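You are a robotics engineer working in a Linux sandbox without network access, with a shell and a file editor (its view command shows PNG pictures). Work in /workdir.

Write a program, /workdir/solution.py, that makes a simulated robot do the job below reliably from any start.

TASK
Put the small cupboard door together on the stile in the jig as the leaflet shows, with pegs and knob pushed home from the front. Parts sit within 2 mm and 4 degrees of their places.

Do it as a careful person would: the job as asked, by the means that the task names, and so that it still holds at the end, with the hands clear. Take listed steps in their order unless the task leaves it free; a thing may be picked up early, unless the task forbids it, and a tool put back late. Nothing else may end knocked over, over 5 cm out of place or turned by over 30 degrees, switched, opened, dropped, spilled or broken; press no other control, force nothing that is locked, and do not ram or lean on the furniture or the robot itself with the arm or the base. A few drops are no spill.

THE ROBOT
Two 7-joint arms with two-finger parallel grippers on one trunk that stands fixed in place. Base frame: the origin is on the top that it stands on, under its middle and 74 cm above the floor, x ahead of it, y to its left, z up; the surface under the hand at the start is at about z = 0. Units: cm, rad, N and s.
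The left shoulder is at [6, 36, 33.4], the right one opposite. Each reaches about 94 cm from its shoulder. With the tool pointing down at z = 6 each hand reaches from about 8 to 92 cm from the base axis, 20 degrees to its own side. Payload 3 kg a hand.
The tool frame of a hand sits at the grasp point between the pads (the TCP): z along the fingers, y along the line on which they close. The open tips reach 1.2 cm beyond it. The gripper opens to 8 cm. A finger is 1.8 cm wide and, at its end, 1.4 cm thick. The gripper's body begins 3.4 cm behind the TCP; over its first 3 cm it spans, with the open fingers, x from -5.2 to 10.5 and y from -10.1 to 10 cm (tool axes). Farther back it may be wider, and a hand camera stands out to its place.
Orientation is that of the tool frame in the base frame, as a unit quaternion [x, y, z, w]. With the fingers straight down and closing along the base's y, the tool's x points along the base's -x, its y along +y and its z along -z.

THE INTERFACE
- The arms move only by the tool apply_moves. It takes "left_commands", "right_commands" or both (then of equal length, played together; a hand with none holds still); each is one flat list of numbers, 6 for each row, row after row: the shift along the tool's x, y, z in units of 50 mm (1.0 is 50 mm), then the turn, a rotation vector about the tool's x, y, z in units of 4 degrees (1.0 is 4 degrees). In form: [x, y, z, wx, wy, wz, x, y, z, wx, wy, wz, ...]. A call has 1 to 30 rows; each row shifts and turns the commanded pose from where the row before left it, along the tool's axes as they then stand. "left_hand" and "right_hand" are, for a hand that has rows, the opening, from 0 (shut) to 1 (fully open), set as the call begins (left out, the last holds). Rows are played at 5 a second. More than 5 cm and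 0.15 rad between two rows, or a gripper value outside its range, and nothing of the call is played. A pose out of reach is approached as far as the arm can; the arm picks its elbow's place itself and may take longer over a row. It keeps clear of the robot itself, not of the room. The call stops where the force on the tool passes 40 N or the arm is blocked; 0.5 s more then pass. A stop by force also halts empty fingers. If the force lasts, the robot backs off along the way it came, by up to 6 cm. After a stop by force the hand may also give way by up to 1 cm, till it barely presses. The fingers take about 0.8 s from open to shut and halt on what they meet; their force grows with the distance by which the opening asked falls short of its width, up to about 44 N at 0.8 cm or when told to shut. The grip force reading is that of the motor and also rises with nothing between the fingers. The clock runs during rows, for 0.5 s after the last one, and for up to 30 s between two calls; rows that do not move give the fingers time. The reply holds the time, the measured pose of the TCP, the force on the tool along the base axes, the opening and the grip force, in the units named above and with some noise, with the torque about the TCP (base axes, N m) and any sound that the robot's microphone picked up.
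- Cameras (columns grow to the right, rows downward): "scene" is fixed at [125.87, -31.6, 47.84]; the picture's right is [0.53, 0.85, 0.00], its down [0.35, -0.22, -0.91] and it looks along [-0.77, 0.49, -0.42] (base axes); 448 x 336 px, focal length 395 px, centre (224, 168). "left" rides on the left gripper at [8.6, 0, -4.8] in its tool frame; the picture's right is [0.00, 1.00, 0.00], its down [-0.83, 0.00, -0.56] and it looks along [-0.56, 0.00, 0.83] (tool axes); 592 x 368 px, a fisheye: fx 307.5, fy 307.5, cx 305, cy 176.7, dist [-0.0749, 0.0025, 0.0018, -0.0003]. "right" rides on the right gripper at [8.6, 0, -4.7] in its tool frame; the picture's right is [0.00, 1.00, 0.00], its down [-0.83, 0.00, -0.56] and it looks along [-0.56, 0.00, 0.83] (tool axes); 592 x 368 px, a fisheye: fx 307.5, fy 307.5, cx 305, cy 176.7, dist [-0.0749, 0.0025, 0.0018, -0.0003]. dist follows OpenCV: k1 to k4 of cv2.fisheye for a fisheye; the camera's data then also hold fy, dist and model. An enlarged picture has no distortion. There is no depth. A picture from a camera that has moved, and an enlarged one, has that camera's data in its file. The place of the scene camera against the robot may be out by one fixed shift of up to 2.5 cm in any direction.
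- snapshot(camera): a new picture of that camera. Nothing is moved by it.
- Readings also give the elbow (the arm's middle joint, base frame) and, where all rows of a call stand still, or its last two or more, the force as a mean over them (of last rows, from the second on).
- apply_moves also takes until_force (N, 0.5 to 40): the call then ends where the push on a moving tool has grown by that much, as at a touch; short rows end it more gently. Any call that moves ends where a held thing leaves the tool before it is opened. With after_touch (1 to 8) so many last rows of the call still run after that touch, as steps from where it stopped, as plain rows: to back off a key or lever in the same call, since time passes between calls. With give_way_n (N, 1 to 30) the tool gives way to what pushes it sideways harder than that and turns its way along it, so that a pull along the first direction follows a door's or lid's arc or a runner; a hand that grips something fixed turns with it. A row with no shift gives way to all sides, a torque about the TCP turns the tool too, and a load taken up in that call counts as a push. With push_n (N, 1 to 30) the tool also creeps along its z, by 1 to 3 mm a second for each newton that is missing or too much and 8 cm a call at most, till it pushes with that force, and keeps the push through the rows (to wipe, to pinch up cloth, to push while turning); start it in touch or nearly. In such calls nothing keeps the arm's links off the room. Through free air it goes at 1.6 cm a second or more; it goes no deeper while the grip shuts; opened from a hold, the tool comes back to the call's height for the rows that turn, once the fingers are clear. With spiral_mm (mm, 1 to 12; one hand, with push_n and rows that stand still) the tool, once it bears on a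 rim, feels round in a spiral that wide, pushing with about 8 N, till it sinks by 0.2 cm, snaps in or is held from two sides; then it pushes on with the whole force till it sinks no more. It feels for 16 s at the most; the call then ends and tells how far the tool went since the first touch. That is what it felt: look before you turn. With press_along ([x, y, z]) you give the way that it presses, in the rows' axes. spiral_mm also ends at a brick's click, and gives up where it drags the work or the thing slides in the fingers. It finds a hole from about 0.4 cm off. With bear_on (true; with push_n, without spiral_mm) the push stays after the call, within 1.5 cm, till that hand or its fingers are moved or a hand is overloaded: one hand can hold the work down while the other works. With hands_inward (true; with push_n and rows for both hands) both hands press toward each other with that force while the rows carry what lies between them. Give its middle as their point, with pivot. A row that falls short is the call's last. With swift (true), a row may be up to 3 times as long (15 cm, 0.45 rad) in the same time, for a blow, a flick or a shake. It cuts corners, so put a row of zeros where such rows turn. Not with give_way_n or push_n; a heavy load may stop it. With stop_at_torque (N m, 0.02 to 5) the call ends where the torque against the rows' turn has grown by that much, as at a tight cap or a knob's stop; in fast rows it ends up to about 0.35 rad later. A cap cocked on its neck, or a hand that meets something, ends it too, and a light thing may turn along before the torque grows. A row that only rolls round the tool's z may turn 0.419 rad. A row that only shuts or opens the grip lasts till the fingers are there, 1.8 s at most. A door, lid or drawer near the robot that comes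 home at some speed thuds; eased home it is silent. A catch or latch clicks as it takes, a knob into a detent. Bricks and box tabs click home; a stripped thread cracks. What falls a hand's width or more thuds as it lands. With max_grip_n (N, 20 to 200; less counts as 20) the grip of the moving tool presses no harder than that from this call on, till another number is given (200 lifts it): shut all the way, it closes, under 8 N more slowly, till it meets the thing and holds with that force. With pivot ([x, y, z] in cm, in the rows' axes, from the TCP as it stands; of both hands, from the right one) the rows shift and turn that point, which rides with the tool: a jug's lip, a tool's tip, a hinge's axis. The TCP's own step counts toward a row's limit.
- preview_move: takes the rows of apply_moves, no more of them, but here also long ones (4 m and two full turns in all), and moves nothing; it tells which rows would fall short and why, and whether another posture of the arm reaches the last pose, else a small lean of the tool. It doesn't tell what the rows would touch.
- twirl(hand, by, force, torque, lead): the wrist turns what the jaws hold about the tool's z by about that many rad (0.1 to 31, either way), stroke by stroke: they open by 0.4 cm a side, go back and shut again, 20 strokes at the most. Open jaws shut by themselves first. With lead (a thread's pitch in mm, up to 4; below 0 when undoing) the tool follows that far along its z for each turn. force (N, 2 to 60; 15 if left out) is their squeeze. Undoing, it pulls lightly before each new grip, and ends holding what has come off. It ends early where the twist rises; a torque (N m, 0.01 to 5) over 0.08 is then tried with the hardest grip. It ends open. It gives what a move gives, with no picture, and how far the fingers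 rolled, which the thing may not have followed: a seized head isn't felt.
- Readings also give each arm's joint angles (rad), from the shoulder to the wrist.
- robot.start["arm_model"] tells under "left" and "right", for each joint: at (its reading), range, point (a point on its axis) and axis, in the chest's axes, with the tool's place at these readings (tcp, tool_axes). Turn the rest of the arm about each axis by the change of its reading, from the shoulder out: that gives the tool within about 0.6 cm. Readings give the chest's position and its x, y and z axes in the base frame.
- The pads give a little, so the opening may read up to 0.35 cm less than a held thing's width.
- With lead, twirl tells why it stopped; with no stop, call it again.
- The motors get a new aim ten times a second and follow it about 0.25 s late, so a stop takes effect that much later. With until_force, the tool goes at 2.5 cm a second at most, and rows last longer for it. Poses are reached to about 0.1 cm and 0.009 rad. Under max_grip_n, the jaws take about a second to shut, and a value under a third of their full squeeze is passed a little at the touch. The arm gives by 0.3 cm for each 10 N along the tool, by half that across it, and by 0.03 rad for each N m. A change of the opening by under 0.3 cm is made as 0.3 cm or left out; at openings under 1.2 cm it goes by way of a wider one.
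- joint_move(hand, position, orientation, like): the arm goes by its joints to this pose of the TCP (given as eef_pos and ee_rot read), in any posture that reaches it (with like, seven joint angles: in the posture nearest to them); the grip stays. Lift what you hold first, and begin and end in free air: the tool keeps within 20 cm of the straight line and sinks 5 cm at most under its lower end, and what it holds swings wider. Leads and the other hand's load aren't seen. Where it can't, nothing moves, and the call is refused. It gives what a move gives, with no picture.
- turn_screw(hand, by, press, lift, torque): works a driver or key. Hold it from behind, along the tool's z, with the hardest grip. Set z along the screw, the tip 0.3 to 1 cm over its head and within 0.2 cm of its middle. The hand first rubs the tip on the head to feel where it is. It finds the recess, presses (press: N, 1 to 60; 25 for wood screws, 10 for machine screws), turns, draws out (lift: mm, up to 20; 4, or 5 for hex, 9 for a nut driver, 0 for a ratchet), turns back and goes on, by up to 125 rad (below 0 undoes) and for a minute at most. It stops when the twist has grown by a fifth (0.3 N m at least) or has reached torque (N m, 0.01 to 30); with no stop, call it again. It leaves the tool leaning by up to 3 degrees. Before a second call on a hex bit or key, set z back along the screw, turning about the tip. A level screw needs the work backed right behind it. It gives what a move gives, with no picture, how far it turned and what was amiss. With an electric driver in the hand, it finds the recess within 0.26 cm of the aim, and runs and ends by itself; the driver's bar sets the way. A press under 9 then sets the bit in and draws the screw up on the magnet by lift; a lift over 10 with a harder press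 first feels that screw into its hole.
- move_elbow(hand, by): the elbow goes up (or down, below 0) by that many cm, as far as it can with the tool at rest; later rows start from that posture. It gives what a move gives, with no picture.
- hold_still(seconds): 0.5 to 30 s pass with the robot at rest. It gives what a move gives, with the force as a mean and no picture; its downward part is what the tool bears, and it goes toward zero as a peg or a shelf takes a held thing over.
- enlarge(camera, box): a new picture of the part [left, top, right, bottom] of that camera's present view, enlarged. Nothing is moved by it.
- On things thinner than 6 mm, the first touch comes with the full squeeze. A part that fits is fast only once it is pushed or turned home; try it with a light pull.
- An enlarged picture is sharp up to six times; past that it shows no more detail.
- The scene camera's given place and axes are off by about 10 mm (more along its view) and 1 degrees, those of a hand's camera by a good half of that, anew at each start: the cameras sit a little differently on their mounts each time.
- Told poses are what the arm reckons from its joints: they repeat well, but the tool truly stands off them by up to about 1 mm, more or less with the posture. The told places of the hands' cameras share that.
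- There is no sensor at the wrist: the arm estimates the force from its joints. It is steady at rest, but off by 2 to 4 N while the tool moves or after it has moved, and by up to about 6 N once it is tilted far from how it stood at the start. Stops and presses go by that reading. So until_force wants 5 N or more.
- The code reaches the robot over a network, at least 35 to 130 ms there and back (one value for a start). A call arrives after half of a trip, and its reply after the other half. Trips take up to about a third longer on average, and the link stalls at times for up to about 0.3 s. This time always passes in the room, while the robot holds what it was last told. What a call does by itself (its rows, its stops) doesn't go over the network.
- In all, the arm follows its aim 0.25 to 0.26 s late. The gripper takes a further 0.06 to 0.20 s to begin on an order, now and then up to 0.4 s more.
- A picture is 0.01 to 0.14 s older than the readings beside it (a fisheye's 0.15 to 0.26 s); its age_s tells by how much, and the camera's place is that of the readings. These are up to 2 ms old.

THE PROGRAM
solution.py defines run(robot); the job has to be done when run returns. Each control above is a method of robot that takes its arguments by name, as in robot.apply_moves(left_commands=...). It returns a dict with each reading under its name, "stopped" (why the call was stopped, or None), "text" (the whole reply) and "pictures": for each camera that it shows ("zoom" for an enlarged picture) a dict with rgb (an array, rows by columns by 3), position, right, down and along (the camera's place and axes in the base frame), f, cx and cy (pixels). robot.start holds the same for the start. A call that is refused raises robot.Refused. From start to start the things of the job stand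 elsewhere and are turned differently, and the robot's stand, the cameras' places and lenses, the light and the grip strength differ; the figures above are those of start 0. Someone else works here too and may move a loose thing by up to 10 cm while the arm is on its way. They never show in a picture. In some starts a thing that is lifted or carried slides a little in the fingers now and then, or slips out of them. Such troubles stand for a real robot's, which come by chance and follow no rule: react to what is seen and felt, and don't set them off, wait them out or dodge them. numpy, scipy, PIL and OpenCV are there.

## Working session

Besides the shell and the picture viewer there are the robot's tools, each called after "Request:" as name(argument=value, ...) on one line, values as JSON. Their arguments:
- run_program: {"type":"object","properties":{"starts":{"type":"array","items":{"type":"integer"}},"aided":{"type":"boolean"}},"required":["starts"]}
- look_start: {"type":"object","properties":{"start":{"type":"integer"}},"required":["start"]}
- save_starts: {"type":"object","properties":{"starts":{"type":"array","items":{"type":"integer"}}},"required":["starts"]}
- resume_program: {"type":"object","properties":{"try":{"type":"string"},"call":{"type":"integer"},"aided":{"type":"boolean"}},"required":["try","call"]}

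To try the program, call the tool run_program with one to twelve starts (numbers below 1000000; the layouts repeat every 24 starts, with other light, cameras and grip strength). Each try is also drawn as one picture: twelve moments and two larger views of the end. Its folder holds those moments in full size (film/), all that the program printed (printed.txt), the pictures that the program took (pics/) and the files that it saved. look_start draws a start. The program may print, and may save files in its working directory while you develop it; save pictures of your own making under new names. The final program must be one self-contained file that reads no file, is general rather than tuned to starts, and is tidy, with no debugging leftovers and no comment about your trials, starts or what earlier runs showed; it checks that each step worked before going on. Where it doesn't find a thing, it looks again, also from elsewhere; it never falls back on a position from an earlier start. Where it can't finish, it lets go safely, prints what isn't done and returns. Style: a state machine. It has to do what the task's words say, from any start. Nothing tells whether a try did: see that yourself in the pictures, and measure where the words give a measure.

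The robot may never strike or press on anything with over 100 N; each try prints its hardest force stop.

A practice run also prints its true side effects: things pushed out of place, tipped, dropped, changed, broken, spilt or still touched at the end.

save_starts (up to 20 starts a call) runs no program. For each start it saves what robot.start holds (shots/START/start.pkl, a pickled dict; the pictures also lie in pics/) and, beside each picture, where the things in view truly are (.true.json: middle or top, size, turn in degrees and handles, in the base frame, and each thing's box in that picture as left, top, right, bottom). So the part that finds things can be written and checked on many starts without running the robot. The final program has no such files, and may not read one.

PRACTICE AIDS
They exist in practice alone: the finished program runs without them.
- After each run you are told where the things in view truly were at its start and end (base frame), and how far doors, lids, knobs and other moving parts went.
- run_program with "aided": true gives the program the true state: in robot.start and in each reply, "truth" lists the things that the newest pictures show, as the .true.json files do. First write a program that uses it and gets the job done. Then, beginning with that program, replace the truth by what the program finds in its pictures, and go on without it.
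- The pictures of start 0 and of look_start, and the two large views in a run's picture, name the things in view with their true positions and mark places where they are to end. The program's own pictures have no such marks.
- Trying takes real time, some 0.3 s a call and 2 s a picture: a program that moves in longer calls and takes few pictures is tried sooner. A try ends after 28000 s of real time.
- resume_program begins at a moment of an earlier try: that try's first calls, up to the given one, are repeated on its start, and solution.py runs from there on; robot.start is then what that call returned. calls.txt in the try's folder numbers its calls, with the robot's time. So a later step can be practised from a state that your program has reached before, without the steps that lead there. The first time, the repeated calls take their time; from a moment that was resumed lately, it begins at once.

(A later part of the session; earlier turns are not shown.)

```bash
cd /workdir; cat src/d_vision.py src/h_door.py
```

```text
# ----------------------------------------------------------------------------
# Pictures and the fitting of shapes to their edges
# ----------------------------------------------------------------------------
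class Lens:
    """How a camera truly sits against its told pose, and the board's warmth in it."""

    def __init__(self):
        self.fix, self.blue = np.eye(4), -0.24


class View:
    """One picture as that of a pinhole camera."""

    def __init__(self, picture, lens, robot_boxes=None, hands=()):
        rgb = np.asarray(picture["rgb"])
        self.f, self.centre = float(picture["f"]), np.array([picture["cx"], picture["cy"]]) - 0.5
        self.valid = np.ones(rgb.shape[:2], bool)
        if picture.get("model") == "fisheye":
            old = np.array([[self.f, 0, self.centre[0]], [0, picture["fy"], self.centre[1]], [0, 0, 1]])
            self.f, self.centre = 0.8 * self.f, np.array([400.0, 260.0])
            new = np.array([[self.f, 0, self.centre[0]], [0, self.f, self.centre[1]], [0, 0, 1]])
            maps = cv2.fisheye.initUndistortRectifyMap(old, np.array(picture["dist"], float), np.eye(3),
                                                       new, (800, 520), cv2.CV_32FC1)
            self.valid = cv2.remap(np.ones(rgb.shape[:2], np.float32), *maps, cv2.INTER_LINEAR) > 0.99
            rgb = cv2.remap(rgb, *maps, cv2.INTER_LINEAR)
        self.rgb, self.lens = rgb, lens
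        self.robot_boxes = Boxes() if robot_boxes is None else robot_boxes
        axes = np.column_stack([picture["right"], picture["down"], picture["along"]])
        self.told = pose(Rotation.from_matrix(axes).as_matrix(), picture["position"])
        self.sway, self.base, self.home = np.eye(4), None, None
        self.stale = None     # a held body that has slid since
        self.hands = {hand: hand.place for hand in hands}
        soft = cv2.GaussianBlur(rgb.astype(np.float32), (0, 0), 0.7)
        logs = np.log(soft + 12)
        self.warmth = logs[..., 0] - logs[..., 2]
        self.redness = logs[..., 0] - logs[..., 1]
        self.light = soft.mean(axis=2)
        self.layers = np.dstack([np.sqrt(self.light + 8) / 7, self.warmth, self.redness])

    @property
    def pose(self):
        m = self.told @ self.lens.fix @ self.sway
        return m if self.base is None else self.base.pose @ inv(self.home) @ m

    def ride(self, base, home):
        """From now on keep to the body as it was seen at its home pose."""
        self.base, self.home = base, home
        return self

    @property
    def eye(self):
        return self.pose[:3, 3]

    def project(self, points):
        """Pixels of the points, and which of them are in the picture."""
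        p = carry(inv(self.pose), points)
        pixels = self.centre + self.f * p[..., :2] / np.maximum(p[..., 2:], 0.5)
        rows, columns = self.valid.shape
        inside = ((p[..., 2] > 0.5) & (pixels[..., 0] > 1) & (pixels[..., 1] > 1)
                  & (pixels[..., 0] < columns - 2) & (pixels[..., 1] < rows - 2))
        return pixels, inside & self.pick(self.valid, pixels)

    @staticmethod
    def pick(image, pixels):
        column = np.clip(pixels[..., 0] + 0.5, 0, image.shape[1] - 1).astype(int)
        row = np.clip(pixels[..., 1] + 0.5, 0, image.shape[0] - 1).astype(int)
        return image[row, column]

    def covered(self, boxes):
        """The pixels that the boxes cover."""
        mask = np.zeros(self.valid.shape, np.uint8)
        for m, half in zip(inv(self.pose) @ boxes.poses, boxes.halves):
            p = carry(m, CORNERS * half)
            ahead, behind = p[p[:, 2] > 1], p[p[:, 2] <= 1]
            if len(ahead):
                cuts = [a + (b - a) * (a[2] - 1) / (a[2] - b[2]) for a in ahead for b in behind]
                p = np.vstack([ahead] + cuts)
                pixels = np.clip(self.centre + self.f * p[:, :2] / p[:, 2:], -3e4, 3e4)
                cv2.fillConvexPoly(mask, cv2.convexHull(pixels.round().astype(np.int32)), 1)
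        return mask > 0

    def blue(self, board, around):
        """The warmth of the board's blue in this picture."""
        points = carry(board.pose, grid(np.arange(-33, 34, 1.5), np.arange(-15, 16, 1.5), [DECK + 0.05]))
        pixels, seen = self.project(points)
        seen[seen] = ~(boxes_of(around) + self.robot_boxes).hide(self.eye, points[seen])
        if seen.sum() > 30:
            self.lens.blue = float(np.percentile(self.pick(self.warmth, pixels[seen]), 45))
        return self.lens.blue

    def outline(self, body, screens, count=400, by_colour=False):
        """Points on the body's visible edges (in its frame) and the edges' normals in the picture.

        by_colour takes only the outline against the ground, with the normals toward the warmer side.
        """
        edges = body.shape.edges
        sight = unit(carry(inv(body.pose), self.eye) - edges[:, :2].mean(axis=1))
        one, two = (sight * edges[:, 2]).sum(axis=1), (sight * edges[:, 3]).sum(axis=1)
        thin = np.minimum(np.abs(one), np.abs(two)) < 0.06
        rim = one * two < 0
        keep = np.where(body.shape.smooth, rim, (np.maximum(one, two) > 0.06) & (rim | ~thin))
        if by_colour:
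            keep &= edges[:, 4].any(axis=1) & (rim | (one == two))
        edges = edges[keep]
        ends = carry(inv(self.pose) @ body.pose, edges[:, :2])
        lengths = norm(edges[:, 1] - edges[:, 0], axis=1)
        seen = norm(np.cross(ends[:, 1] - ends[:, 0], unit(ends.mean(axis=1))), axis=1)
        marks = np.concatenate([[0], np.cumsum(seen)])
        if marks[-1] < 1e-6:
            return np.zeros((0, 3)), np.zeros((0, 2))
        step = max(marks[-1] / (4 * count), 3 * norm(ends, axis=2).min() / self.f)
        places = np.arange(step / 2, marks[-1], step)
        which = np.searchsorted(marks, places) - 1
        share = (places - marks[which]) / seen[which]
        way = edges[which, 1] - edges[which, 0]
        points = edges[which, 0] + share[:, None] * way
        world = carry(body.pose, points)
        pixels, good = self.project(world)
        ahead, _ = self.project(carry(body.pose, points + 0.02 * way / lengths[which, None]))
        good[good] = ~(screens.grown(-0.03) + self.robot_boxes).hide(self.eye, world[good])
        chosen = np.nonzero(good)[0]
        if len(chosen) > count:
            chosen = chosen[np.linspace(0, len(chosen) - 1, count).astype(int)]
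        normals = unit(ahead - pixels)[:, ::-1] * [1, -1]
        if by_colour:
            aside, _ = self.project(carry(body.pose, points + 0.02 * edges[which, 4]))
            normals *= np.sign(((aside - pixels) * normals).sum(axis=1))[:, None]
        return points[chosen], normals[chosen]

    def edges_near(self, pixels, normals, reach, by_colour=False):
        """Offsets and strengths of the clearest edges that cross each normal."""
        stride = max(1.0, reach / 14)
        offsets = np.arange(-math.ceil(reach / stride) - 2, math.ceil(reach / stride) + 3) * stride
        layers = self.layers if stride < 1.5 else cv2.GaussianBlur(self.layers, (0, 0), 0.5 * stride)
        tangents = normals[:, ::-1] * [-1, 1]
        strips = []
        for aside in (-2 * stride, 0, 2 * stride):
            grid = (pixels + aside * tangents)[:, None] + offsets[:, None] * normals[:, None]
            strip = cv2.remap(layers, grid.astype(np.float32), None, cv2.INTER_LINEAR,
                              borderMode=cv2.BORDER_REPLICATE)
            strips.append(strip[:, 2:] - strip[:, :-2])
        if by_colour:
            slope = 0.6 * np.min([strip[..., 1] for strip in strips], axis=0)
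        else:
            slope = norm(sum(strips), axis=2) / 3 - 0.5 * norm(strips[0] - strips[2], axis=2)
        before, here, after = slope[:, :-2], slope[:, 1:-1], slope[:, 2:]
        peaks = np.where((here >= before) & (here > after), here, 0)
        best = np.argsort(-peaks, axis=1)[:, :4]
        before, here, after, strength = (np.take_along_axis(a, best, 1) for a in (before, here, after, peaks))
        fine = 0.5 * (after - before) / np.maximum(2 * here - before - after, 1e-6)
        return offsets[2:-2][best] + stride * np.clip(fine, -0.5, 0.5), strength


FAINT = 0.035


def relived(views):
    """Each view in turn, with the hands put back to where they were when it was taken."""
    for view in views:
        now = {hand: hand.place for hand in view.hands}
        for hand in now:
            hand.place = view.hands[hand]
        try:
            yield view
        finally:
            for hand in now:
                hand.place = now[hand]


def fit(views, slack, around=(), rough=(), reach=(0.3, 0.15, 0.08), count=300):
    """Move bodies, lenses and views till the bodies' edges meet those in the views.

    slack maps each of them to how far it may go: six numbers in its own frame, a pair of a frame
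    and such numbers, or None for a body that only goes along with its base. rough and reach list
    how far, in cm, each round looks: first for steps in colour, then for any edge.
    Returns for each body the share of its visible edge points that lie on an edge, and their number.
    """
    bodies = [thing for thing in slack if isinstance(thing, Body)]
    things = [thing for thing in slack if slack[thing] is not None]
    fields = [{Lens: "fix", View: "sway"}.get(type(thing), "place") for thing in things]
    column = {thing: 6 * k for k, thing in enumerate(things)}
    state, origin, pivot, widths = np.zeros(6 * len(things)), {}, {}, []
    for thing, field in zip(things, fields):
        given = slack[thing]
        pivot[thing] = inv(thing.pose) @ given[0] if len(given) == 2 else np.eye(4)
        origin[thing] = thing.place if field == "place" else np.eye(4)
        widths.append(np.maximum(given[1] if len(given) == 2 else given, 1e-5))
        if field != "place":
            state[column[thing]:column[thing] + 6] = untwist(getattr(thing, field))
    stiffness = 1 / np.concatenate(widths + [np.zeros(0)]) ** 2

    def sightings(view, span, by_colour):
        """For each body, points on its edges, their normals, and the edges in the view that may be theirs."""
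        screens = boxes_of(bodies + [b for b in around if b not in slack])
        for body in (b for b in bodies if b is not view.stale):
            points, normals = view.outline(body, screens, count, by_colour)
            if len(points) >= 4:
                world = carry(body.pose, points)
                pixels, _ = view.project(world)
                width = max(3.0, span * view.f / np.median(norm(world - view.eye, axis=1)))
                offsets, strength = view.edges_near(pixels, normals, width, by_colour)
                yield body, points, normals, (pixels * normals).sum(axis=1)[:, None] + offsets, strength, width

    tally = {}
    for span, by_colour in [(r, True) for r in rough] + [(r, False) for r in reach]:
        groups = {view: list(sightings(view, span, by_colour)) for view in relived(views)}
        for share in (0.7, 0.5, 0.3, 0.2) if things else (0.2,):
            square, pull = np.diag(stiffness), -stiffness * state
            tally = {body: np.zeros(2) for body in bodies}
            for view, (body, points, normals, aims, strength, width) in ((v, g) for v in relived(views) for g in groups[v]):
                p = carry(inv(view.pose) @ body.pose, points)
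                pixels = view.centre + view.f * p[:, :2] / p[:, 2:]
                misses = aims - (pixels * normals).sum(axis=1)[:, None]
                scale = max(0.9, share * width)
                belief = np.clip(strength / 0.12, 0, 1) * (strength > FAINT) / (1 + (misses / scale) ** 2) ** 2
                miss = np.take_along_axis(misses, belief.argmax(axis=1)[:, None], 1)[:, 0]
                weight = belief.max(axis=1) / max(1.0, 0.5 * scale) ** 2 * min(1.0, 120 / len(points))
                near = max(1.3, 0.03 * view.f / np.median(p[:, 2]))
                tally[body] += ((np.abs(misses) < near) & (strength > FAINT)).any(axis=1).sum(), len(points)
                grad = np.column_stack([normals, -(normals * p[:, :2]).sum(axis=1) / p[:, 2]]) * view.f / p[:, 2:]
                blocks = [(column[c], -np.hstack([grad, np.cross(p, grad)])) for c in (view.lens, view) if c in column]
                for mover, sign in [(b, 1) for b in body.lineage()] + [(view.base, -1)]:
                    if mover in column:
                        into = inv(mover.pose @ pivot[mover]) @ view.pose
                        turned = grad @ into[:3, :3].T
                        blocks.append((column[mover], sign * np.hstack([turned, np.cross(carry(into, p), turned)])))
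                for i, a in blocks:
                    pull[i:i + 6] += a.T @ (weight * miss)
                    for j, b in blocks:
                        square[i:i + 6, j:j + 6] += a.T @ (weight[:, None] * b)
            state += np.linalg.solve(square, pull)
            for thing, field in zip(things, fields):
                step = twist(state[column[thing]:column[thing] + 6])
                setattr(thing, field, origin[thing] @ pivot[thing] @ step @ inv(pivot[thing]))
    return {body: (float(hits / max(total, 1)), int(total)) for body, (hits, total) in tally.items()}


def overall(shares):
    """The share of all edge points of a fit that lie on an edge."""
    return sum(share * count for share, count in shares) / max(1, sum(count for _, count in shares))


# ----------------------------------------------------------------------------
# The door: its places in the leaflet's order, and the sorting of the rails
# ----------------------------------------------------------------------------
HALF_TURNS = [np.eye(4)] + [turn(axis, math.pi) for axis in (X, Y, Z)]
ROLLS = [turn(Y, a * DEG) for a in range(-90, 91, 15)]


def rolled(m, up):
    """The pose turned about its y till its z is nearest to up."""
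    return frame(m[:3, 1], up, m[:3, 3]) @ frame(Y, Z, (0, 0, 0))


# For each kind of part: its way in, how far it goes in, how far its leading end is ahead of its origin,
# the half size of a picture of that end, and a step aside from which its own hand's camera sees its place.
Fitting = collections.namedtuple("Fitting", "inward depth lead window aside")
FITTINGS = {"rail": Fitting(-Z, 2.4, 6.9, (4.5, 2, 3.5), (0, 0, 1)),
            "panel": Fitting(-Z, 11.95, 5.05, (6.5, 2, 4), (0, -2, 0)),
            "stile": Fitting(-Z, 2.4, 1.6, (13, 2, 4), (0, -5, 0)),
            "peg": Fitting(Y, SHANK, SHANK, (2.5, 3, 2.5), (0, -1, 2.5)),
            "knob": Fitting(Y, SHANK, SHANK, (2.5, 3.5, 2.5), (0, -1, 3))}


class Slot:
    """The place of one part in the hinge stile's frame.

    The part may sit there in any of the turns, and goes into the parts in the host slots.
    """

    def __init__(self, name, kind, hinge, place, turns, hosts=()):
        self.name, self.kind, self.hinge, self.place, self.turns, self.hosts = name, kind, hinge, place, turns, hosts
        self.inward, self.depth, self.lead, self.window, self.aside = FITTINGS[kind]
        self.is_pin = turns is ROLLS
        self.corners = np.outer({"stile": JOINTS[::2], "panel": both(3.5)}.get(kind, [0]), X)
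        self.viewing = 26 if kind == "stile" else 13 if self.is_pin else 18
        self.pinched = self.is_pin and bool(hosts)     # nothing backs the door up there
        self.pushes = ([(7, 0.1)] if self.pinched else [(10, 0.4), (20, 0.4)] if self.is_pin
                       else [(20, -0.8), (30, -1.2)])     # after entering: a force, and how much is to be left
        self.part, self.plan, self.done, self.presses = None, None, False, 0

    @property
    def way(self):
        return self.hinge.pose[:3, :3] @ self.inward

    @property
    def mouth(self):
        """Where the part's leading end begins to go in."""
        return self.pose[:3, 3] + (self.lead - self.depth) * self.way

    @property
    def pose(self):
        """The place, shifted and swung to suit the hosts as they now stand at its mouth."""
        hosts, mouth = [h for h in self.hosts if h.part], self.place[:3, 3] + (self.lead - self.depth) * self.inward
        if not hosts:
            return self.hinge.pose @ self.place
        spots = [mouth if self.is_pin else np.append(h.place[0, 3], mouth[1:]) for h in hosts]
        offs = np.array([carry(h.part.place @ inv(h.nearest(h.part.place)), s) - s for h, s in zip(hosts, spots)])
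        along = np.array(spots)[:, 0] - mouth[0]
        swing = along @ offs[:, 1] / (along @ along + 10)
        offs[:, 1] -= swing * along
        middle = (offs.min(axis=0) + offs.max(axis=0)) / 2
        return self.hinge.pose @ shift(*mouth + middle) @ turn(Z, swing) @ shift(*-mouth) @ self.place

    def nearest(self, m, place=None):
        """The place in the one of its turns that is nearest to m."""
        place = self.place if place is None else place
        if self.is_pin:
            return rolled(place, m[:3, 2])
        return min((place @ t for t in self.turns), key=lambda p: apart(p, m)[1])


def door_steps(hinge):
    middle = Slot("middle rail", "rail", hinge, shift(0, 0, 6.1), HALF_TURNS)
    ends = [Slot("end rail", "rail", hinge, shift(x, 0, 6.1) @ turn(Z, math.pi * (x > 0)), HALF_TURNS[:2])
            for x in JOINTS[::2]]
    panels = [Slot("panel", "panel", hinge, shift(x / 2, 0, 6.1), HALF_TURNS, (middle, end))
              for x, end in zip(JOINTS[::2], ends)]
    stile = Slot("knob stile", "stile", hinge, shift(0, 0, 12.2) @ turn(X, math.pi), HALF_TURNS[:1], [middle] + ends)
    pegs = [Slot("peg", "peg", hinge, shift(x, -1, z), ROLLS, hosts)
            for z, hosts in ((HOLE, ()), (12.2 - HOLE, (stile,))) for x in JOINTS[::2]]
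    knob = Slot("knob", "knob", hinge, shift(0, -1, 12.2 - HOLE), ROLLS, (stile,))
    return [[middle], ends, panels, [stile], pegs, [knob]]


GROOVE_SPOTS = grid(np.linspace(-0.85, 0.85, 18), np.linspace(-3.8, 3.8, 20))


def side_points(rail, side):
    """Points across and along one of the rail's narrow sides: (across, along, 3)."""
    return carry(rail.pose, np.insert(GROOVE_SPOTS, 0, 1.65 * side, axis=1)).reshape(18, 20, 3)


def side_in_sight(rail, side, eye, screens):
    """Along the side, where the eye sees the whole of its breadth, and how squarely."""
    points = side_points(rail, side)
    seen = ~screens.hide(eye, points.reshape(-1, 3)).reshape(18, 20).any(axis=0)
    sight = inv(rail.pose)[:3, :3] @ unit(eye - points.mean(axis=(0, 1)))
    return seen, side * sight[0]


def groove_evidence(view, rail, side, screens):
    """How much the view speaks for (up to 1) or against (down to -1) a groove: steps up and down across the side."""
    seen, square = side_in_sight(rail, side, view.eye, screens + view.robot_boxes)
    pixels, inside = view.project(side_points(rail, side))
    seen &= inside.all(axis=0)
    if seen.sum() < 6 or square < 0.35 or norm(pixels[0, 10] - pixels[-1, 10]) < 22:
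        return 0.0
    profiles = np.log(view.pick(view.light, pixels[2:-2, seen]) + 8)
    steps = np.median(profiles[2:] - profiles[:-2], axis=1)
    step = max(min(steps.max(), -steps.min()), 0.01)
    log("groove", side, round(float(step), 2), round(square, 2), seen.sum())  # DBG
    return float(np.clip(math.log(step / 0.11) / 0.6, -1, 1))


def sort_rails(rails):
    """The likeliest middle rail with the grooved side of each of the others, and the lead of that reading."""
    readings = []
    for middle in rails:
        ends = [r for r in rails if r is not middle]
        for sides in itertools.product((0, 1), repeat=len(ends)):
            readings.append((middle.grooves.sum() + sum(r.grooves[s] for r, s in zip(ends, sides)),
                             middle, dict(zip(ends, sides))))
    readings.sort(key=lambda reading: -reading[0])
    return readings[0][1], readings[0][2], readings[0][0] - readings[1][0]
```

```bash
cd /workdir; cat src/i_bench.py
```

```text
# ----------------------------------------------------------------------------
# The bench: what the pictures have shown of the things on the table
# ----------------------------------------------------------------------------
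# Pairs of an eye and what it looks at, in the board frame.
SURVEY = {"right": [((-25, 2, 42), (-22, 2, 2)), ((-44, 8, 33), (-22, -2, 2)), ((-16, 26, 44), (-14, 8, 2)),
                    ((-8, 8, 44), (-2, 28, 12))],
          "left": [((2, -6, 42), (-12, 0, 2)), ((-22, -32, 30), (-22, -8, 3)), ((-2, 14, 40), (-14, 8, 2)),
                   ((16, -28, 32), (12, -4, 3))]}

# How far a fit may move each kind of thing: three shifts and three turns.
HAND_MOUNT = [0.6, 0.6, 1.0, 0.012, 0.012, 0.012]
SCENE_MOUNT = [1.5, 1.5, 2.5, 0.02, 0.02, 0.02]
FREE = [1, 1, 1, 0.03, 0.03, 0.03]
STEADY = [0.04, 0.04, 0.04, 0.001, 0.001, 0.001]
SWAY = [0.05, 0.05, 0.05, 0.001, 0.001, 0.001]
NEARBY = [0.15, 0.15, 0.15, 0.004, 0.004, 0.004]
ON_BOARD = [0.05, 0.05, 0.02, 0.003, 0.003, 0.003]
IN_JOINT = [0.03, 0.03, 0.02, 0.012, 0.012, 0.012]
LOOSE = [0.3, 0.3, 0.2, 0.04, 0.04, 0.06]
IN_HAND = [0.3, 0.05, 0.3, 0.01, 0.06, 0.01]
ASKEW = [0.3, 0.3, 0.3, 0.1, 0.1, 0.1]


class Lost:
    """A part that has to be looked for, near a point or anywhere."""

    def __init__(self, kind, near):
        self.kind, self.near = kind, near


def directions(headings, heights):
    return np.array([[math.cos(a) * math.cos(e), math.sin(a) * math.cos(e), math.sin(e)]
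                     for a, e in grid(headings, heights) * DEG])


def around(body, margin=1.0):
    """The corners of a box round the body."""
    ends = body.shape.edges[:, :2].reshape(-1, 3)
    return carry(body.pose, grid(*np.transpose([ends.min(axis=0) - margin, ends.max(axis=0) + margin])))


class Bench:
    """The board, the door and the loose parts, and the ways to look at them.

    The board is fitted anew wherever a hand works, which takes up that arm's own error there;
    home is its pose from the survey, kept up with the scene camera.
    """

    def __init__(self, rig):
        self.rig, self.rng = rig, rig.rng
        self.board, self.home = Body("board", BOARD, np.eye(4)), None
        self.hinge, self.hinge_home = Body("hinge stile", HINGE_STILE, HINGE_AT, self.board), HINGE_AT
        self.leaflet = Body("leaflet", LEAFLET, np.eye(4))
        self.steps = door_steps(self.hinge)
        self.slots = [slot for step in self.steps for slot in step]
        self.bodies = rig.bodies = [self.board, self.hinge]
        self.bodies += [Part(kind, place, self.board) for kind, places in RACKS.items() for place in places]
        self.lost = [Lost("rail", None) for _ in JOINTS]
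        self.views, self.found = [], False
        self.watched, self.clearness = None, 0     # the scene camera's own error, and how well it shows the board

    def loose(self, *kinds):
        return [b for b in self.bodies if isinstance(b, Part) and b.base is self.board and b.kind in (kinds or Part.KINDS)]

    def others(self, body):
        return boxes_of([b for b in self.bodies if b is not body])

    def reset(self):
        """Put board and door back at home."""
        self.board.pose, self.hinge.place = self.home, self.hinge_home
        for slot in self.slots:
            if slot.done:
                slot.part.place = slot.nearest(slot.part.place)

    def track(self):
        """Follow the board, which may creep on the table, with the scene camera. Tells whether it is still found."""
        self.reset()
        view = self.rig.picture(None, carry(self.home, grid((-36, 30), (-18, 18), (0, 8))))
        slack = {self.board: [0.5, 0.5, 0.001, 0.0001, 0.0001, 0.02], self.hinge: None}
        share, _ = fit([view], slack, self.bodies, reach=(0.8, 0.4, 0.2, 0.1))[self.board]
        if self.watched is None:
            self.watched, self.clearness = inv(self.home) @ self.board.pose, share
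        now = self.board.pose @ inv(self.watched)
        log("track", round(share, 2), round(self.clearness, 2), untwist(inv(self.home) @ now)[[0, 1, 5]])  # DBG
        if share < self.clearness - 0.18:
            self.found = False
        elif share > 0.55 and np.dot(apart(self.home, now), (1, 20)) > 0.1:
            self.home = now
        self.reset()
        return self.found

    def lose(self, part, near):
        if part.slot:
            part.slot.part, part.slot.done, part.slot.presses = None, False, 0
        self.bodies.remove(part)
        self.lost.append(Lost(part.kind, near))

    # -- the whole table -----------------------------------------------------
    def tour(self, stations, span):
        """Pictures from the stations, taken from above all that may stand on the table, and of the span."""
        rig, views = self.rig, []
        rig.unseen = Boxes.span((-45, 38), both(24), (0, 16)).at(self.board.pose)
        if self.leaflet not in self.bodies:
            rig.unseen += Boxes.span(both(35), (17, 55), (0, 27)).at(self.board.pose)
        for arm in rig.arms:
            if arm.middle[2] < 30:
                rig.park(arm)
        for arm in rig.arms[::-1]:
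            own = []
            for eye, target in stations[arm.name]:
                offsets = np.vstack([np.zeros(3), 6 * np.eye(3), -6 * np.eye(3)[:2], 8 * self.rng.normal(size=(3, 3))])
                q, cost = rig.viewpoint(arm, carry(self.board.pose, target), carry(self.board.pose, eye + offsets),
                                        0.15 * norm(offsets, axis=1), own)
                if np.isfinite(cost):
                    rig.travel(arm, q)
                    own.append(rig.picture(arm, carry(arm.pose @ CAMERA_MOUNT, grid((-7.2, 7.2), (-7.8, 5.5), [10]))))
            rig.park(arm)
            views += own
        rig.unseen = Boxes()
        return views + [rig.picture(None, carry(self.board.pose, points)) for points in span]

    def mounts(self, views, sway):
        """The slack of the views and of their lenses."""
        return {**{view.lens: SCENE_MOUNT if view.lens is self.rig.scene_lens else HAND_MOUNT for view in views},
                **dict.fromkeys(views, sway)}

    def aim_scene_lens(self, views, marks):
        """Fit the scene camera to the marks from several starts. Gives the share of their edges that match."""
        lens, trials = self.rig.scene_lens, []
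        starts = [twist((0, 0, 0, *step, 0)) for step in sorted(0.015 * grid(range(-3, 4), range(-3, 4)), key=norm)]
        for lens.fix, rough in [(lens.fix, ()), (starts[0], (2, 1))] + [(start, (1,)) for start in starts]:
            shares = fit(views, {**dict.fromkeys(marks), **self.mounts(views, None)}, rough=rough,
                         reach=(0.8, 0.5, 0.3, 0.2, 0.1), count=150)
            trials.append((overall(shares.values()), lens.fix))
            if trials[-1][0] > 0.78:
                break
        share, lens.fix = max(trials, key=lambda trial: trial[0])
        log("scene", [round(t[0], 2) for t in trials])  # DBG
        return share

    def survey(self):
        """Find the board, how the cameras sit, the leaflet and the lost parts. Tells whether the board was found."""
        rig = self.rig
        if self.home is None:
            cameras = {"left": rig.left, "right": rig.right, "scene": None}
            self.board.pose, _ = find_board([rig.view_of(p, cameras[name]) for name, p in rig.cameras.items()], self.rng)
        views = self.views = self.tour(SURVEY, [grid((-42, end), (-22, 24), (0, 10)) for end in (36, 2)])
        self.board.pose, _ = find_board(views, self.rng, self.board.pose)
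        marks = [self.hinge] + self.loose("stile", "panel") + [s.part for s in self.slots if s.part and not s.is_pin]
        slack = {self.board: [3, 3, 0.05, 0.001, 0.001, 0.1], **dict.fromkeys(marks)}
        near, far = views[:-2], views[-2:]
        fit(near, {**slack, **self.mounts(near, None)}, rough=(3, 2, 1.2), reach=(), count=200)
        fit(near, {**slack, **self.mounts(near, FREE)}, rough=(1.5, 1, 0.6), reach=(0.8, 0.5, 0.3, 0.2), count=200)
        clear = self.aim_scene_lens(far, [self.board] + marks)
        slack.update(dict.fromkeys(marks, ON_BOARD))
        shares = fit(views, {**slack, **self.mounts(views, STEADY)}, reach=(0.15, 0.1), count=200)
        log([untwist(l.fix) for l in (rig.left.lens, rig.right.lens, rig.scene_lens)], [round(norm(v.sway[:3, 3]), 2) for v in views])  # DBG
        log("board", shares)  # DBG
        self.home, self.hinge_home, self.watched = self.board.pose, self.hinge.place, None
        self.leaflet.pose, _ = find_leaflet(views, self.board, self.rng)
        if self.leaflet not in self.bodies:
            self.bodies.append(self.leaflet)
        fit(views, {self.leaflet: [1, 1, 0.01, 0.001, 0.001, 0.05]}, self.bodies, reach=(0.8, 0.4, 0.2))
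        self.found = min(shares[self.board][0], shares[self.hinge][0], clear) > 0.62
        if self.found:
            for slot in self.slots:
                slot.done = slot.done and (slot.is_pin or shares[slot.part][0] > 0.55)
            self.identify(views)
        else:
            rig.left.lens.fix = rig.right.lens.fix = np.eye(4)
        return self.found

    def calibrate(self):
        """Refine the cameras' mounts, the board and the parts with all pictures since the survey."""
        slack = {self.board: [0.3, 0.3, 0.05, 0.001, 0.001, 0.01], self.hinge: ON_BOARD}
        slack.update(dict.fromkeys(self.loose("rail", "stile", "panel"), [0.2, 0.2, 0.2, 0.03, 0.03, 0.03]))
        fit(self.views, {**slack, **self.mounts(self.views, STEADY)}, self.bodies, reach=(0.4, 0.2, 0.1, 0.06), count=150)
        self.home, self.hinge_home, self.views, self.watched = self.board.pose, self.hinge.place, [], None

    def identify(self, views):
        """Give up the loose parts that the views don't show in their places, and find the lost ones."""
        for part in self.loose():
            before = part.place
            share, count = fit(views, {part: LOOSE}, self.bodies, reach=(0.5, 0.25, 0.12), count=100)[part]
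            if count > 30 and share < 0.5:
                log("missing", part.kind, round(share, 2), count)  # DBG
                self.lose(part, carry(self.board.pose, before[:3, 3]))
            elif count < 100 or part.kind != "rail":
                part.place = before
        for lost in sorted(self.lost, key=lambda lost: list(Part.KINDS).index(lost.kind)):
            region = (self.board.middle, 60) if lost.near is None else (lost.near, 20)
            found = find_part(lost.kind, Part.KINDS[lost.kind][0], views, self.board, self.bodies, self.rng, *region)
            if found is not None:
                part = Part(lost.kind, inv(self.board.pose) @ found, self.board)
                part.place = rolled(part.place, Z) if part.is_pin else part.place
                self.bodies.append(part)
                self.lost.remove(lost)
                log("found", lost.kind, untwist(self.bodies[-1].place))  # DBG

    def search(self, near):
        """Look for the lost parts from all round a point."""
        spot = np.append(carry(inv(self.board.pose), near)[:2], 2.0)
        turned = self.rng.uniform(0, 60)
        ring = [spot + 32 * way for way in directions(turned + np.arange(0, 360, 72), [58])] + [spot + 32 * Z]
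        ring.sort(key=lambda eye: carry(self.board.pose, eye)[1])
        stations = {"right": [(eye, spot) for eye in ring[:3]], "left": [(eye, spot) for eye in ring[3:]]}
        views = self.tour(stations, [spot + CORNERS * [16, 16, 6]])
        fit(views, {self.board: None, self.hinge: None, **dict.fromkeys(views, NEARBY)}, self.bodies, reach=(0.3, 0.15))
        keep(views[:3], self.bodies, "search")  # DBG
        self.identify(views)

    # -- one thing from near by ----------------------------------------------
    def visit(self, arms, target, eyes, costs, move, count):
        """Move the camera that does it most easily to one of the eyes, which come best first. Gives its arm, or None.

        So many of the first eyes are tried, and some of the others. An eye with no way to it rules out its like.
        """
        for _ in range(3):
            some = [*range(len(eyes))[:count], *range(len(eyes))[count::1 + len(eyes) // (4 * count)]]
            choices = [(*self.rig.viewpoint(arm, target, eyes[some], costs[some]), arm) for arm in arms if some]
            q, cost, arm = min(choices, key=lambda choice: choice[1], default=(None, np.inf, None))
            if not np.isfinite(cost):
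                break
            with contextlib.suppress(NoWay):
                move(arm, q)
                return arm
            log("no way to an eye")  # DBG
            others = norm(eyes - (arm.chain.forward(q)[0] @ CAMERA_MOUNT)[:3, 3], axis=1) > 10
            eyes, costs = eyes[others], costs[others]
        return None

    def look_at(self, target, eyes, costs):
        """Bring either hand's camera to one of the eyes. Gives its arm, or None."""
        order = np.argsort(costs)
        return self.visit(self.rig.arms, target, eyes[order], costs[order], self.rig.bring, 6)

    def look(self, arm, points, helper=None):
        """Enlarged pictures of the points by the arm's camera, the scene camera and the helper's camera."""
        others = [None, helper] if helper else [None]
        return [self.rig.picture(arm, points)] + [self.rig.picture(a, points).ride(self.board, self.home) for a in others]

    def post_helper(self, arm, slot, tools):
        """Bring the other hand's camera to see the slot from another side, clear of the arm at these poses.

        Gives that hand, or None.
        """
        rig, helper, target = self.rig, self.rig.other(arm), slot.mouth - 0.8 * slot.way
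        postures, _ = arm.chain.solve(np.array(tools), [arm.q] * len(tools), 12)
        swept = [(HAND + fingers(arm.gap + 0.9)).at(tool) + arm.limbs(q) for tool, q in zip(tools, postures)]
        screens = self.others(arm.load) + swept[0]
        marks = np.vstack([slot.mouth + slot.corners @ self.hinge.pose[:3, :3].T - back * slot.way for back in (0.3, 0.9, 1.6)])
        sights = unit(target - np.array([(tools[0] @ CAMERA_MOUNT)[:3, 3], rig.cameras["scene"]["position"]]))
        ways = directions(range(0, 360, 15), (5, 12, 22, 35, 50))
        eyes = np.vstack([target + far * ways for far in (*(slot.viewing * np.array([1.1, 1.5, 1.9])), 37, 44)])
        ways = unit(eyes - target)
        hidden = np.array([screens.hide(eye, marks).mean() for eye in eyes])
        costs = (3 * (ways @ slot.way) ** 2 + (ways @ sights.T) ** 2 @ [2, 1] + 4 * hidden
                 + 0.06 * norm(eyes - target, axis=1) + self.rng.uniform(0, 0.4, len(eyes)))
        order = [k for k in np.argsort(costs) if hidden[k] < 0.4 and screens.distances(eyes[k:k + 1]).min() > 5]
        rig.unseen = sum(swept, Boxes()).grown(1.0)
        posted = self.visit([helper], target, eyes[order], costs[order], rig.travel, 10)
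        rig.unseen = Boxes()
        log("helper", carry(inv(self.hinge.pose), (helper.pose @ CAMERA_MOUNT)[:3, 3]) - carry(inv(self.hinge.pose), target)) if posted else log("no helper", len(order))  # DBG
        return posted

    def read_side(self, rail, side):
        """Look for a groove in one of a rail's narrow sides. Tells whether the rail is still there."""
        screens, scored = self.others(rail), []
        for eye in np.vstack([rail.middle + far * directions(range(0, 360, 20), (22, 33, 44, 55, 75)) for far in (22, 34)]):
            if side * (eye - rail.middle) @ rail.pose[:3, 0] > 0.4 * norm(eye - rail.middle):
                seen, square = side_in_sight(rail, side, eye, screens)
                if seen.sum() >= 8:
                    scored.append((3 * (1 - square) + 1.5 * (1 - seen.mean()) + 0.02 * norm(eye - rail.middle), eye))
        arm = self.look_at(rail.middle, np.array([s[1] for s in scored]), np.array([s[0] for s in scored]))
        if arm is None:
            return True
        view = self.rig.picture(arm, around(rail))
        there = seek([view], rail, shift(*rail.middle), [1.2, 1.2, 0.2, 0.03, 0.03, 0.15], LOOSE, self.bodies, self.rng) > 0.6
        keep([view], self.bodies, "side")  # DBG
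        if there:
            rail.grooves[int(side > 0)] += groove_evidence(view, rail, side, screens)
            self.views += [view] if self.views else []
        return there

    def fit_door(self, views, focus, reach, extra=None):
        """Fit board and door, and the extra bodies with their slack, as they stand round the focus."""
        slack = {self.board: (focus, NEARBY), self.hinge: ON_BOARD, **{view: SWAY for view in views if view.base}}
        for slot in self.slots:
            if slot.done and not slot.is_pin:
                slot.part.place = slot.nearest(slot.part.place)
                slack[slot.part] = (self.hinge.pose @ shift(slot.place[0, 3]), IN_JOINT)
        return fit(views, {**slack, **(extra or {})}, self.bodies, reach=reach)

    def locate(self, view, focus, door):
        """Fit the board to one hand camera's view, from several starts across it."""
        trials = []
        for step in sorted(0.22 * grid((0, -1, 1), (0, -1, 1)), key=norm):
            self.board.pose = moved(self.home, view.pose[:3, :2] @ step)
            shares = fit([view], {self.board: (focus, NEARBY), **dict.fromkeys(door)}, self.bodies,
                         reach=(0.2, 0.1, 0.06), count=120)
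            drift = norm(carry(self.board.pose @ inv(self.home), focus[:3, 3]) - focus[:3, 3])
            trials.append((overall(shares.values()) - 0.2 * drift, self.board.pose))
            if trials[-1][0] > 0.85:
                break
        self.board.pose = max(trials, key=lambda trial: trial[0])[1]
        self.note = f"{trials[0][0]:.2f}>{max(t[0] for t in trials):.2f} {carry(inv(self.home) @ self.board.pose @ inv(self.home), focus[:3, 3]) - carry(inv(self.home), focus[:3, 3])}"  # DBG

    def align(self, views, focus):
        """Fit board and door afresh, and tie the other cameras' views to them. Gives the share that matches."""
        self.reset()
        door = [self.hinge] + [slot.part for slot in self.slots if slot.done and not slot.is_pin]
        fit(views[1:2], {self.board: None, **dict.fromkeys(door), views[1]: NEARBY}, self.bodies,
            reach=(0.3, 0.15, 0.1), count=150)
        note = ""  # DBG
        for view in views[2:]:
            self.locate(view.ride(None, None), focus, door)
            view.ride(self.board, self.board.pose)
            note = "helper " + self.note  # DBG
        self.locate(views[0], focus, door)
        share = overall(self.fit_door(views, focus, (0.16, 0.08)).values())
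        log("  align", round(share, 2), self.note, note)  # DBG
        return share

    def refit(self, part, arm, far=1.2, angle=0.15):
        """Look at a loose part and fit it anew, so far from where it was. Tells whether it is there."""
        views, before = self.look(arm, around(part, far + 1)), part.place
        self.align(views, shift(*part.middle))
        share = seek(views, part, shift(*part.middle), [far, far, 0.2, 0.03, 0.03, angle], LOOSE, self.bodies, self.rng)
        if share > 0.5:
            share = self.fit_door(views, shift(*part.middle), (0.15, 0.1, 0.06), {part: LOOSE})[part][0]
        keep(views, self.bodies, "refit")  # DBG
        if share < 0.6:
            part.place = before
        return share >= 0.6

    def measure(self, arm, views, focus, earlier=()):
        """Fit the held part and the door together; earlier views count for the part unless it has slid since.

        Gives the shares of the part's and the door's edges that match.
        """
        part, slack = arm.load, IN_HAND if arm.hold.sure else ASKEW
        for view, before in zip(views[1:], earlier[1:]):
            view.home, view.sway = before.home, before.sway
        if not earlier:
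            self.align(views, focus)
        if not earlier or fit(views, {part: None}, self.bodies, reach=(0.1,))[part][0] < 0.65:
            for view in earlier:
                view.stale = part
            seek(views, part, arm.pose, np.array(slack) * [4, 2, 4, 4, 6, 1], slack, self.bodies, self.rng)
        shares = self.fit_door([*views, *earlier], focus, (0.16, 0.08, 0.05), {part: (arm.pose, slack)})
        held, _ = shares.pop(part)
        log("measure", part.kind, round(held, 2), "door", round(overall(shares.values()), 2), "hand", untwist(part.place @ arm.hold.tool), len(earlier))  # DBG
        keep(views, self.bodies, "measure")  # DBG
        return held, overall(shares.values())

    def see_held(self, arm, cameras):
        """Fit the part that the arm holds in the air to pictures by these cameras. Tells whether it shows."""
        part = arm.load
        views = [self.rig.picture(camera, around(part, 2.0)) for camera in cameras]
        share = seek(views, part, arm.pose, [1.2, 0.2, 1.0, 0.1, 0.4, 0.1], ASKEW, self.bodies, self.rng)
        keep(views, self.bodies, "held")  # DBG
        return share > 0.5

    def standing_out(self, slot, views):
        """How far the slot's part stands out of its place; None where the views don't show it there."""
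        part, done, trials = slot.part, slot.done, []
        slot.done = False
        if self.align(views, slot.pose) < 0.45:
            raise Trouble("the door does not show clearly")
        place, way = slot.nearest(part.pose, slot.pose), slot.way
        for out in (0, 0.25, 0.5, 0.8, 1.1, 1.5, 1.9, 2.3):
            part.pose, droop = moved(place, -out * way), slot.is_pin * min(out, 1.0)
            slack = (frame(way, X + Y + Z, slot.mouth), [0.03, 0.03, 0.2, 0.01 + 0.06 * droop, 0.01 + 0.06 * droop, 0.01])
            share, count = fit(views, {part: slack}, self.bodies, reach=(0.2 + 0.2 * droop, 0.12, 0.06), count=200)[part]
            trials.append((share * min(1, count / 30), part.place))
        share, part.place = max(trials, key=lambda trial: trial[0])
        slot.done = done
        out = max((place[:3, 3] - carry(part.pose, p) + place[:3, :3] @ p) @ way for p in slot.corners)
        log("out", slot.name, round(out, 3), [round(t[0], 2) for t in trials])  # DBG
        keep(views, self.bodies, "verify")  # DBG
        return out if share > 0.5 else None

    def inspect(self, slot):
        """How far the slot's part stands out, seen from near by across its way in."""
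        part, place = slot.part, slot.pose
        target = place[:3, 3] - (0.6 if slot.is_pin else 0) * slot.way
        ways = directions(range(180, 361, 15), (5, 20, 35, 50, 65, 80)) @ self.hinge.pose[:3, :3].T
        slant = np.abs(ways @ slot.way) if slot.is_pin else 1 - ways @ -self.hinge.pose[:3, 1]
        good = (slant > 0.15) & (slant < 0.6) if slot.is_pin else slant < 0.3
        eyes = np.vstack([target + far * slot.viewing * ways[good] for far in (1, 1.4)])
        costs = np.tile(3 * slant[good], 2) + 0.04 * norm(eyes - target, axis=1)
        free = [not self.others(part).grown(-0.1).hide(eye, target[None] - 0.7 * self.hinge.pose[:3, 1])[0] for eye in eyes]
        arm = self.look_at(target, eyes[free], costs[free])
        if arm is None:
            raise Trouble(f"no camera gets a view of the {slot.name}")
        return self.standing_out(slot, self.look(arm, around(part, 2.0)))

    def review(self):
        """The slots whose parts do not show in their places in a picture of the whole door."""
        middle = self.hinge.pose @ shift(z=6.1)
        ways = directions(range(240, 301, 15), (35, 45, 55)) @ self.hinge.pose[:3, :3].T
        arm = self.look_at(middle[:3, 3], middle[:3, 3] + 28 * ways, 2 * np.abs(ways @ middle[:3, 0]))
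        if arm is None:
            raise Trouble("no camera gets a view of the door")
        views = self.look(arm, carry(middle, CORNERS * [14, 4, 9]))
        self.align(views, middle)
        shares = fit(views[:1], {slot.part: IN_JOINT for slot in self.slots}, self.bodies, reach=(0.12, 0.08))
        log("review", shares)  # DBG
        keep(views, self.bodies, "review")  # DBG
        return [slot for slot in self.slots if shares[slot.part][0] < 0.5 and shares[slot.part][1] > 20]
```

```bash
cd /workdir; cat dev/t67.py; echo ------; cat dev/t68.py; echo ------; cat dev/lib.py; echo -----; grep -n "find\|missing\|found\|!!!" runs/038_start87/log.txt | head -50
```

```text
exec(open('/workdir/dev/lib.py').read())
def checkpoint(j): pass
def log(*a): print(*a) if isinstance(a[0],str) and 'find' in a[0] else None
R=Replay(sys.argv[1],31); job=Job(R); b=job.bench
t=time.time(); b.survey(); print('survey',time.time()-t)
views=b.views
rails=[p for p in b.loose('rail') if p.place[1,3]>8]
for p in rails: b.bodies.remove(p)
for k in range(4):
    known=list(b.bodies)
    for n in range(2):
        t=time.time(); m=find_part('rail',RAIL,views,b.board,known,b.rng,b.board.middle,60)
        print('  ->',None if m is None else untwist(inv(b.board.pose)@m),round(time.time()-t,1),flush=True)
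        if m is None: break
        known.append(Body('rail',RAIL,m))
------
exec(open('/workdir/dev/lib.py').read())
def checkpoint(j): pass
def log(*a): pass
src=open('src/f_find.py').read(); src=src[src.index('def find_part'):].replace('best, found, slack = 0.62','best, found, slack = 0.1').replace('    log("find weak"','    print("  ",kind,round(best,2),None if found is None else carry(inv(board.pose),found[:3,3]).round(1),flush=True)\n    log("find weak"').replace('def find_part','def fp2')
exec(src)
for d in sys.argv[1:]:
    R=Replay(d,31); job=Job(R); b=job.bench
    try: b.survey()
    except End as e: print(d,e); continue
    print(d,len(b.lost))
    for kind in ('rail','peg','knob','panel'):
        t=time.time(); fp2(kind,Part.KINDS[kind][0],b.views,b.board,b.bodies,b.rng,b.board.middle,60 if kind in 'rail panel' else 20)
------
import pickle,glob,time,sys
exec(''.join(open(f).read() for f in sorted(glob.glob('/workdir/src/*.py'))))
def log(*a): print(*a)
def keep(*a): pass
np.set_printoptions(precision=3,suppress=True,linewidth=150)
def draw(v,bodies,sc=1,extra=()):
    im=cv2.resize(v.rgb[...,::-1].copy(),None,fx=sc,fy=sc,interpolation=cv2.INTER_CUBIC if sc>=1 else cv2.INTER_AREA)
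    scr=boxes_of(list(bodies)+list(extra))
    for k,b in enumerate(bodies):
        pts,n=v.outline(b,scr,900)
        if len(pts):
            px,_=v.project(carry(b.pose,pts))
            for p in (px+0.5)*sc: cv2.circle(im,(int(p[0]),int(p[1])),0,[(0,255,0),(0,0,255),(255,0,255),(0,255,255)][k%4],-1)
    return im
def sheet(ims,nc,out='/workdir/dev/m.png'):
    h=max(i.shape[0] for i in ims); w=max(i.shape[1] for i in ims); nr=(len(ims)+nc-1)//nc
    M=np.zeros((nr*h,nc*w,3),np.uint8)
    for k,i in enumerate(ims):
        r,c=divmod(k,nc); M[r*h:r*h+i.shape[0],c*w:c*w+i.shape[1]]=i
    cv2.imwrite(out,M)
def ortho(v,F,xr,yr,s,grid=1):
    A,Bq=np.meshgrid(np.arange(xr[0],xr[1],1/s)+.5/s,np.arange(yr[0],yr[1],1/s)+.5/s)
    px,ok=v.project(carry(F,np.dstack([A,Bq,0*A])))
    im=cv2.remap(v.rgb[...,::-1].copy(),px.astype('f4'),None,cv2.INTER_CUBIC)
    for g in np.arange(math.ceil(xr[0]/grid)*grid,xr[1],grid):
        x=int((g-xr[0])*s); im[::4,x]=(0,255,0); cv2.putText(im,f'{g:g}',(x,12),0,.4,(0,0,255),1)
    for g in np.arange(math.ceil(yr[0]/grid)*grid,yr[1],grid):
        y=int((g-yr[0])*s); im[y,::4]=(0,255,0); cv2.putText(im,f'{g:g}',(0,y),0,.4,(0,0,255),1)
    return im
def unpack(r):
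    if isinstance(r,str): return r
    r['pictures']={c:{**p,'rgb':cv2.imdecode(np.frombuffer(p['rgb'],np.uint8),1)} for c,p in r['pictures'].items()}; return r
def records(d):
    f=open(d+'/rec.pkl','rb')
    while True:
        try: n,kw,r=pickle.load(f)
        except EOFError: return
        yield n,kw,unpack(r)
class End(BaseException): pass
class Replay:
    class Refused(Exception): pass
    def __init__(s,d,upto=10**9):
        s.it=records(d); s.start=next(s.it)[2]; s.n=0; s.upto=upto; s.truth=s.start.get('truth'); s.time=0
    def __getattr__(s,name):
        def call(**kw):
            s.n+=1
            try: n,k,r=next(s.it)
            except StopIteration: raise End('end')
            if n!=name or s.n>s.upto: raise End(f'call {s.n}: recorded {n}, asked {name}')
            if isinstance(r,str): raise s.Refused(r)
            s.time=r.get('time',s.time)
            if r.get('truth'): s.truth=r['truth']
            return r
        return call
def true_things(start):
    import json
    T={}
    for c in ['scene','right','left']:
        for t in json.load(open(f'/workdir/shots/{start%24}/pics/000_{c}.true.json'))['things']: T[t['name'],tuple(t['centre'])]=t
    return list(T.values())
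def true_board(start):
    b=[t for t in true_things(start) if t['name']=='door board'][0]; return shift(*b['centre'][:2],0)@turn(Z,135*DEG)
def load_views(d):
    it=records(d); st=next(it)[2]
    class R: start=st
    rig=Rig(R); arms={"left": rig.left, "right": rig.right, "scene": None}
    v0=[rig.view_of(p, arms[n]) for n,p in st['pictures'].items()]; vs=[]; truth={}
    for n,kw,r in it:
        if isinstance(r,str): continue
        rig.read(r)
        for t in r.get('truth') or []: truth[t['name'],tuple(t['centre'])]=t
        if n=='enlarge': vs.append(rig.view_of(r['pictures']['zoom'],arms[kw['camera']])); vs[-1].cam=kw['camera']
    return rig,v0,vs,list(truth.values())
def calibrated(d):
    s=int(d.split('start')[1]); rig,v0,vs,truth=load_views(d)
    B,sc=find_board(v0,rig.rng); B,sc=find_board(vs,rig.rng,B)
    board=Body('board',BOARD,B); hinge=Body('hinge',HINGE_STILE,HINGE_AT,board)
    stile=Body('stile',KNOB_STILE,shift(0,-11,3)@turn(X,math.pi),board)
    panels=[Body('panel',PANEL,shift(x,y,6.45),board) for x,y in PANEL_RACKS]
    L=[rig.left.lens,rig.right.lens,rig.scene_lens]
    sl={board:[3,3,.05,.001,.001,.1],hinge:None,stile:None,panels[0]:None,panels[1]:None}
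    fit(vs,sl,rough=(3,2,1.2,.7),reach=(.5,.3,.2,.1),lenses=L,count=200)
    return rig,vs,list(sl),true_things(s)
def cached(d):
    s=int(d.split('start')[1]); rig,v0,vs,truth=load_views(d); B,L=pickle.load(open('/workdir/dev/cache.pkl','rb'))[d]
    rig.left.lens.fix,rig.right.lens.fix,rig.scene_lens.fix=L
    board=Body('board',BOARD,B); hinge=Body('hinge',HINGE_STILE,HINGE_AT,board)
    stile=Body('stile',KNOB_STILE,shift(0,-11,3)@turn(X,math.pi),board)
    panels=[Body('panel',PANEL,shift(x,y,6.45),board) for x,y in PANEL_RACKS]
    pins=[Body('peg',PEG,shift(x,y,CRADLE_TOP),board) for x,y in PEG_CRADLES]+[Body('knob',KNOB,shift(*KNOB_CRADLE,CRADLE_TOP),board)]
    return rig,vs,[board,hinge,stile]+panels+pins,true_things(s)
SURVEYS=sorted(glob.glob('/workdir/runs/009*')+glob.glob('/workdir/runs/010*'))
def load_ck(path):
    G=globals(); N={k:v for k,v in G.items() if not k.startswith('_') and isinstance(v,(type,list,Shape))}
    for k,(sh,g) in Part.KINDS.items(): N['grips '+k]=g
    N.update(robot=None,views=[])
    class U(pickle.Unpickler):
        def persistent_load(s,k): return N[k]
    return U(open(path,'rb')).load()[1]
-----
5:[31 t46] find rail 0.88
6:[31 t46] found rail [-18.486  15.024   2.428   0.847  -1.654  -1.67 ]
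7:[31 t46] find rail 0.89
8:[31 t46] found rail [-18.891   0.585   2.434   0.818  -1.683  -1.694]
9:[31 t46] find rail 0.87
10:[31 t46] found rail [-34.017 -13.924   2.408   1.223  -1.187  -1.185]
141:[308 t500] find weak stile 0.62
159:[338 t568] find weak stile 0.62
160:[338 t568] !!! trouble in SEARCH a stile is not to be found
164:[363 t638] find weak stile 0.62
178:[393 t685] find weak stile 0.62
179:[393 t685] !!! trouble in SEARCH a stile is not to be found
187:[419 t754] find weak stile 0.62
191:[449 t815] find stile 0.95
192:[449 t815] found stile [ 1.903 -2.021  3.052 -0.014  3.141 -0.015]
207:[499 t923] find stile 0.98
208:[499 t923] found stile [14.198 -1.345  3.049  0.271 -3.13   0.012]
```

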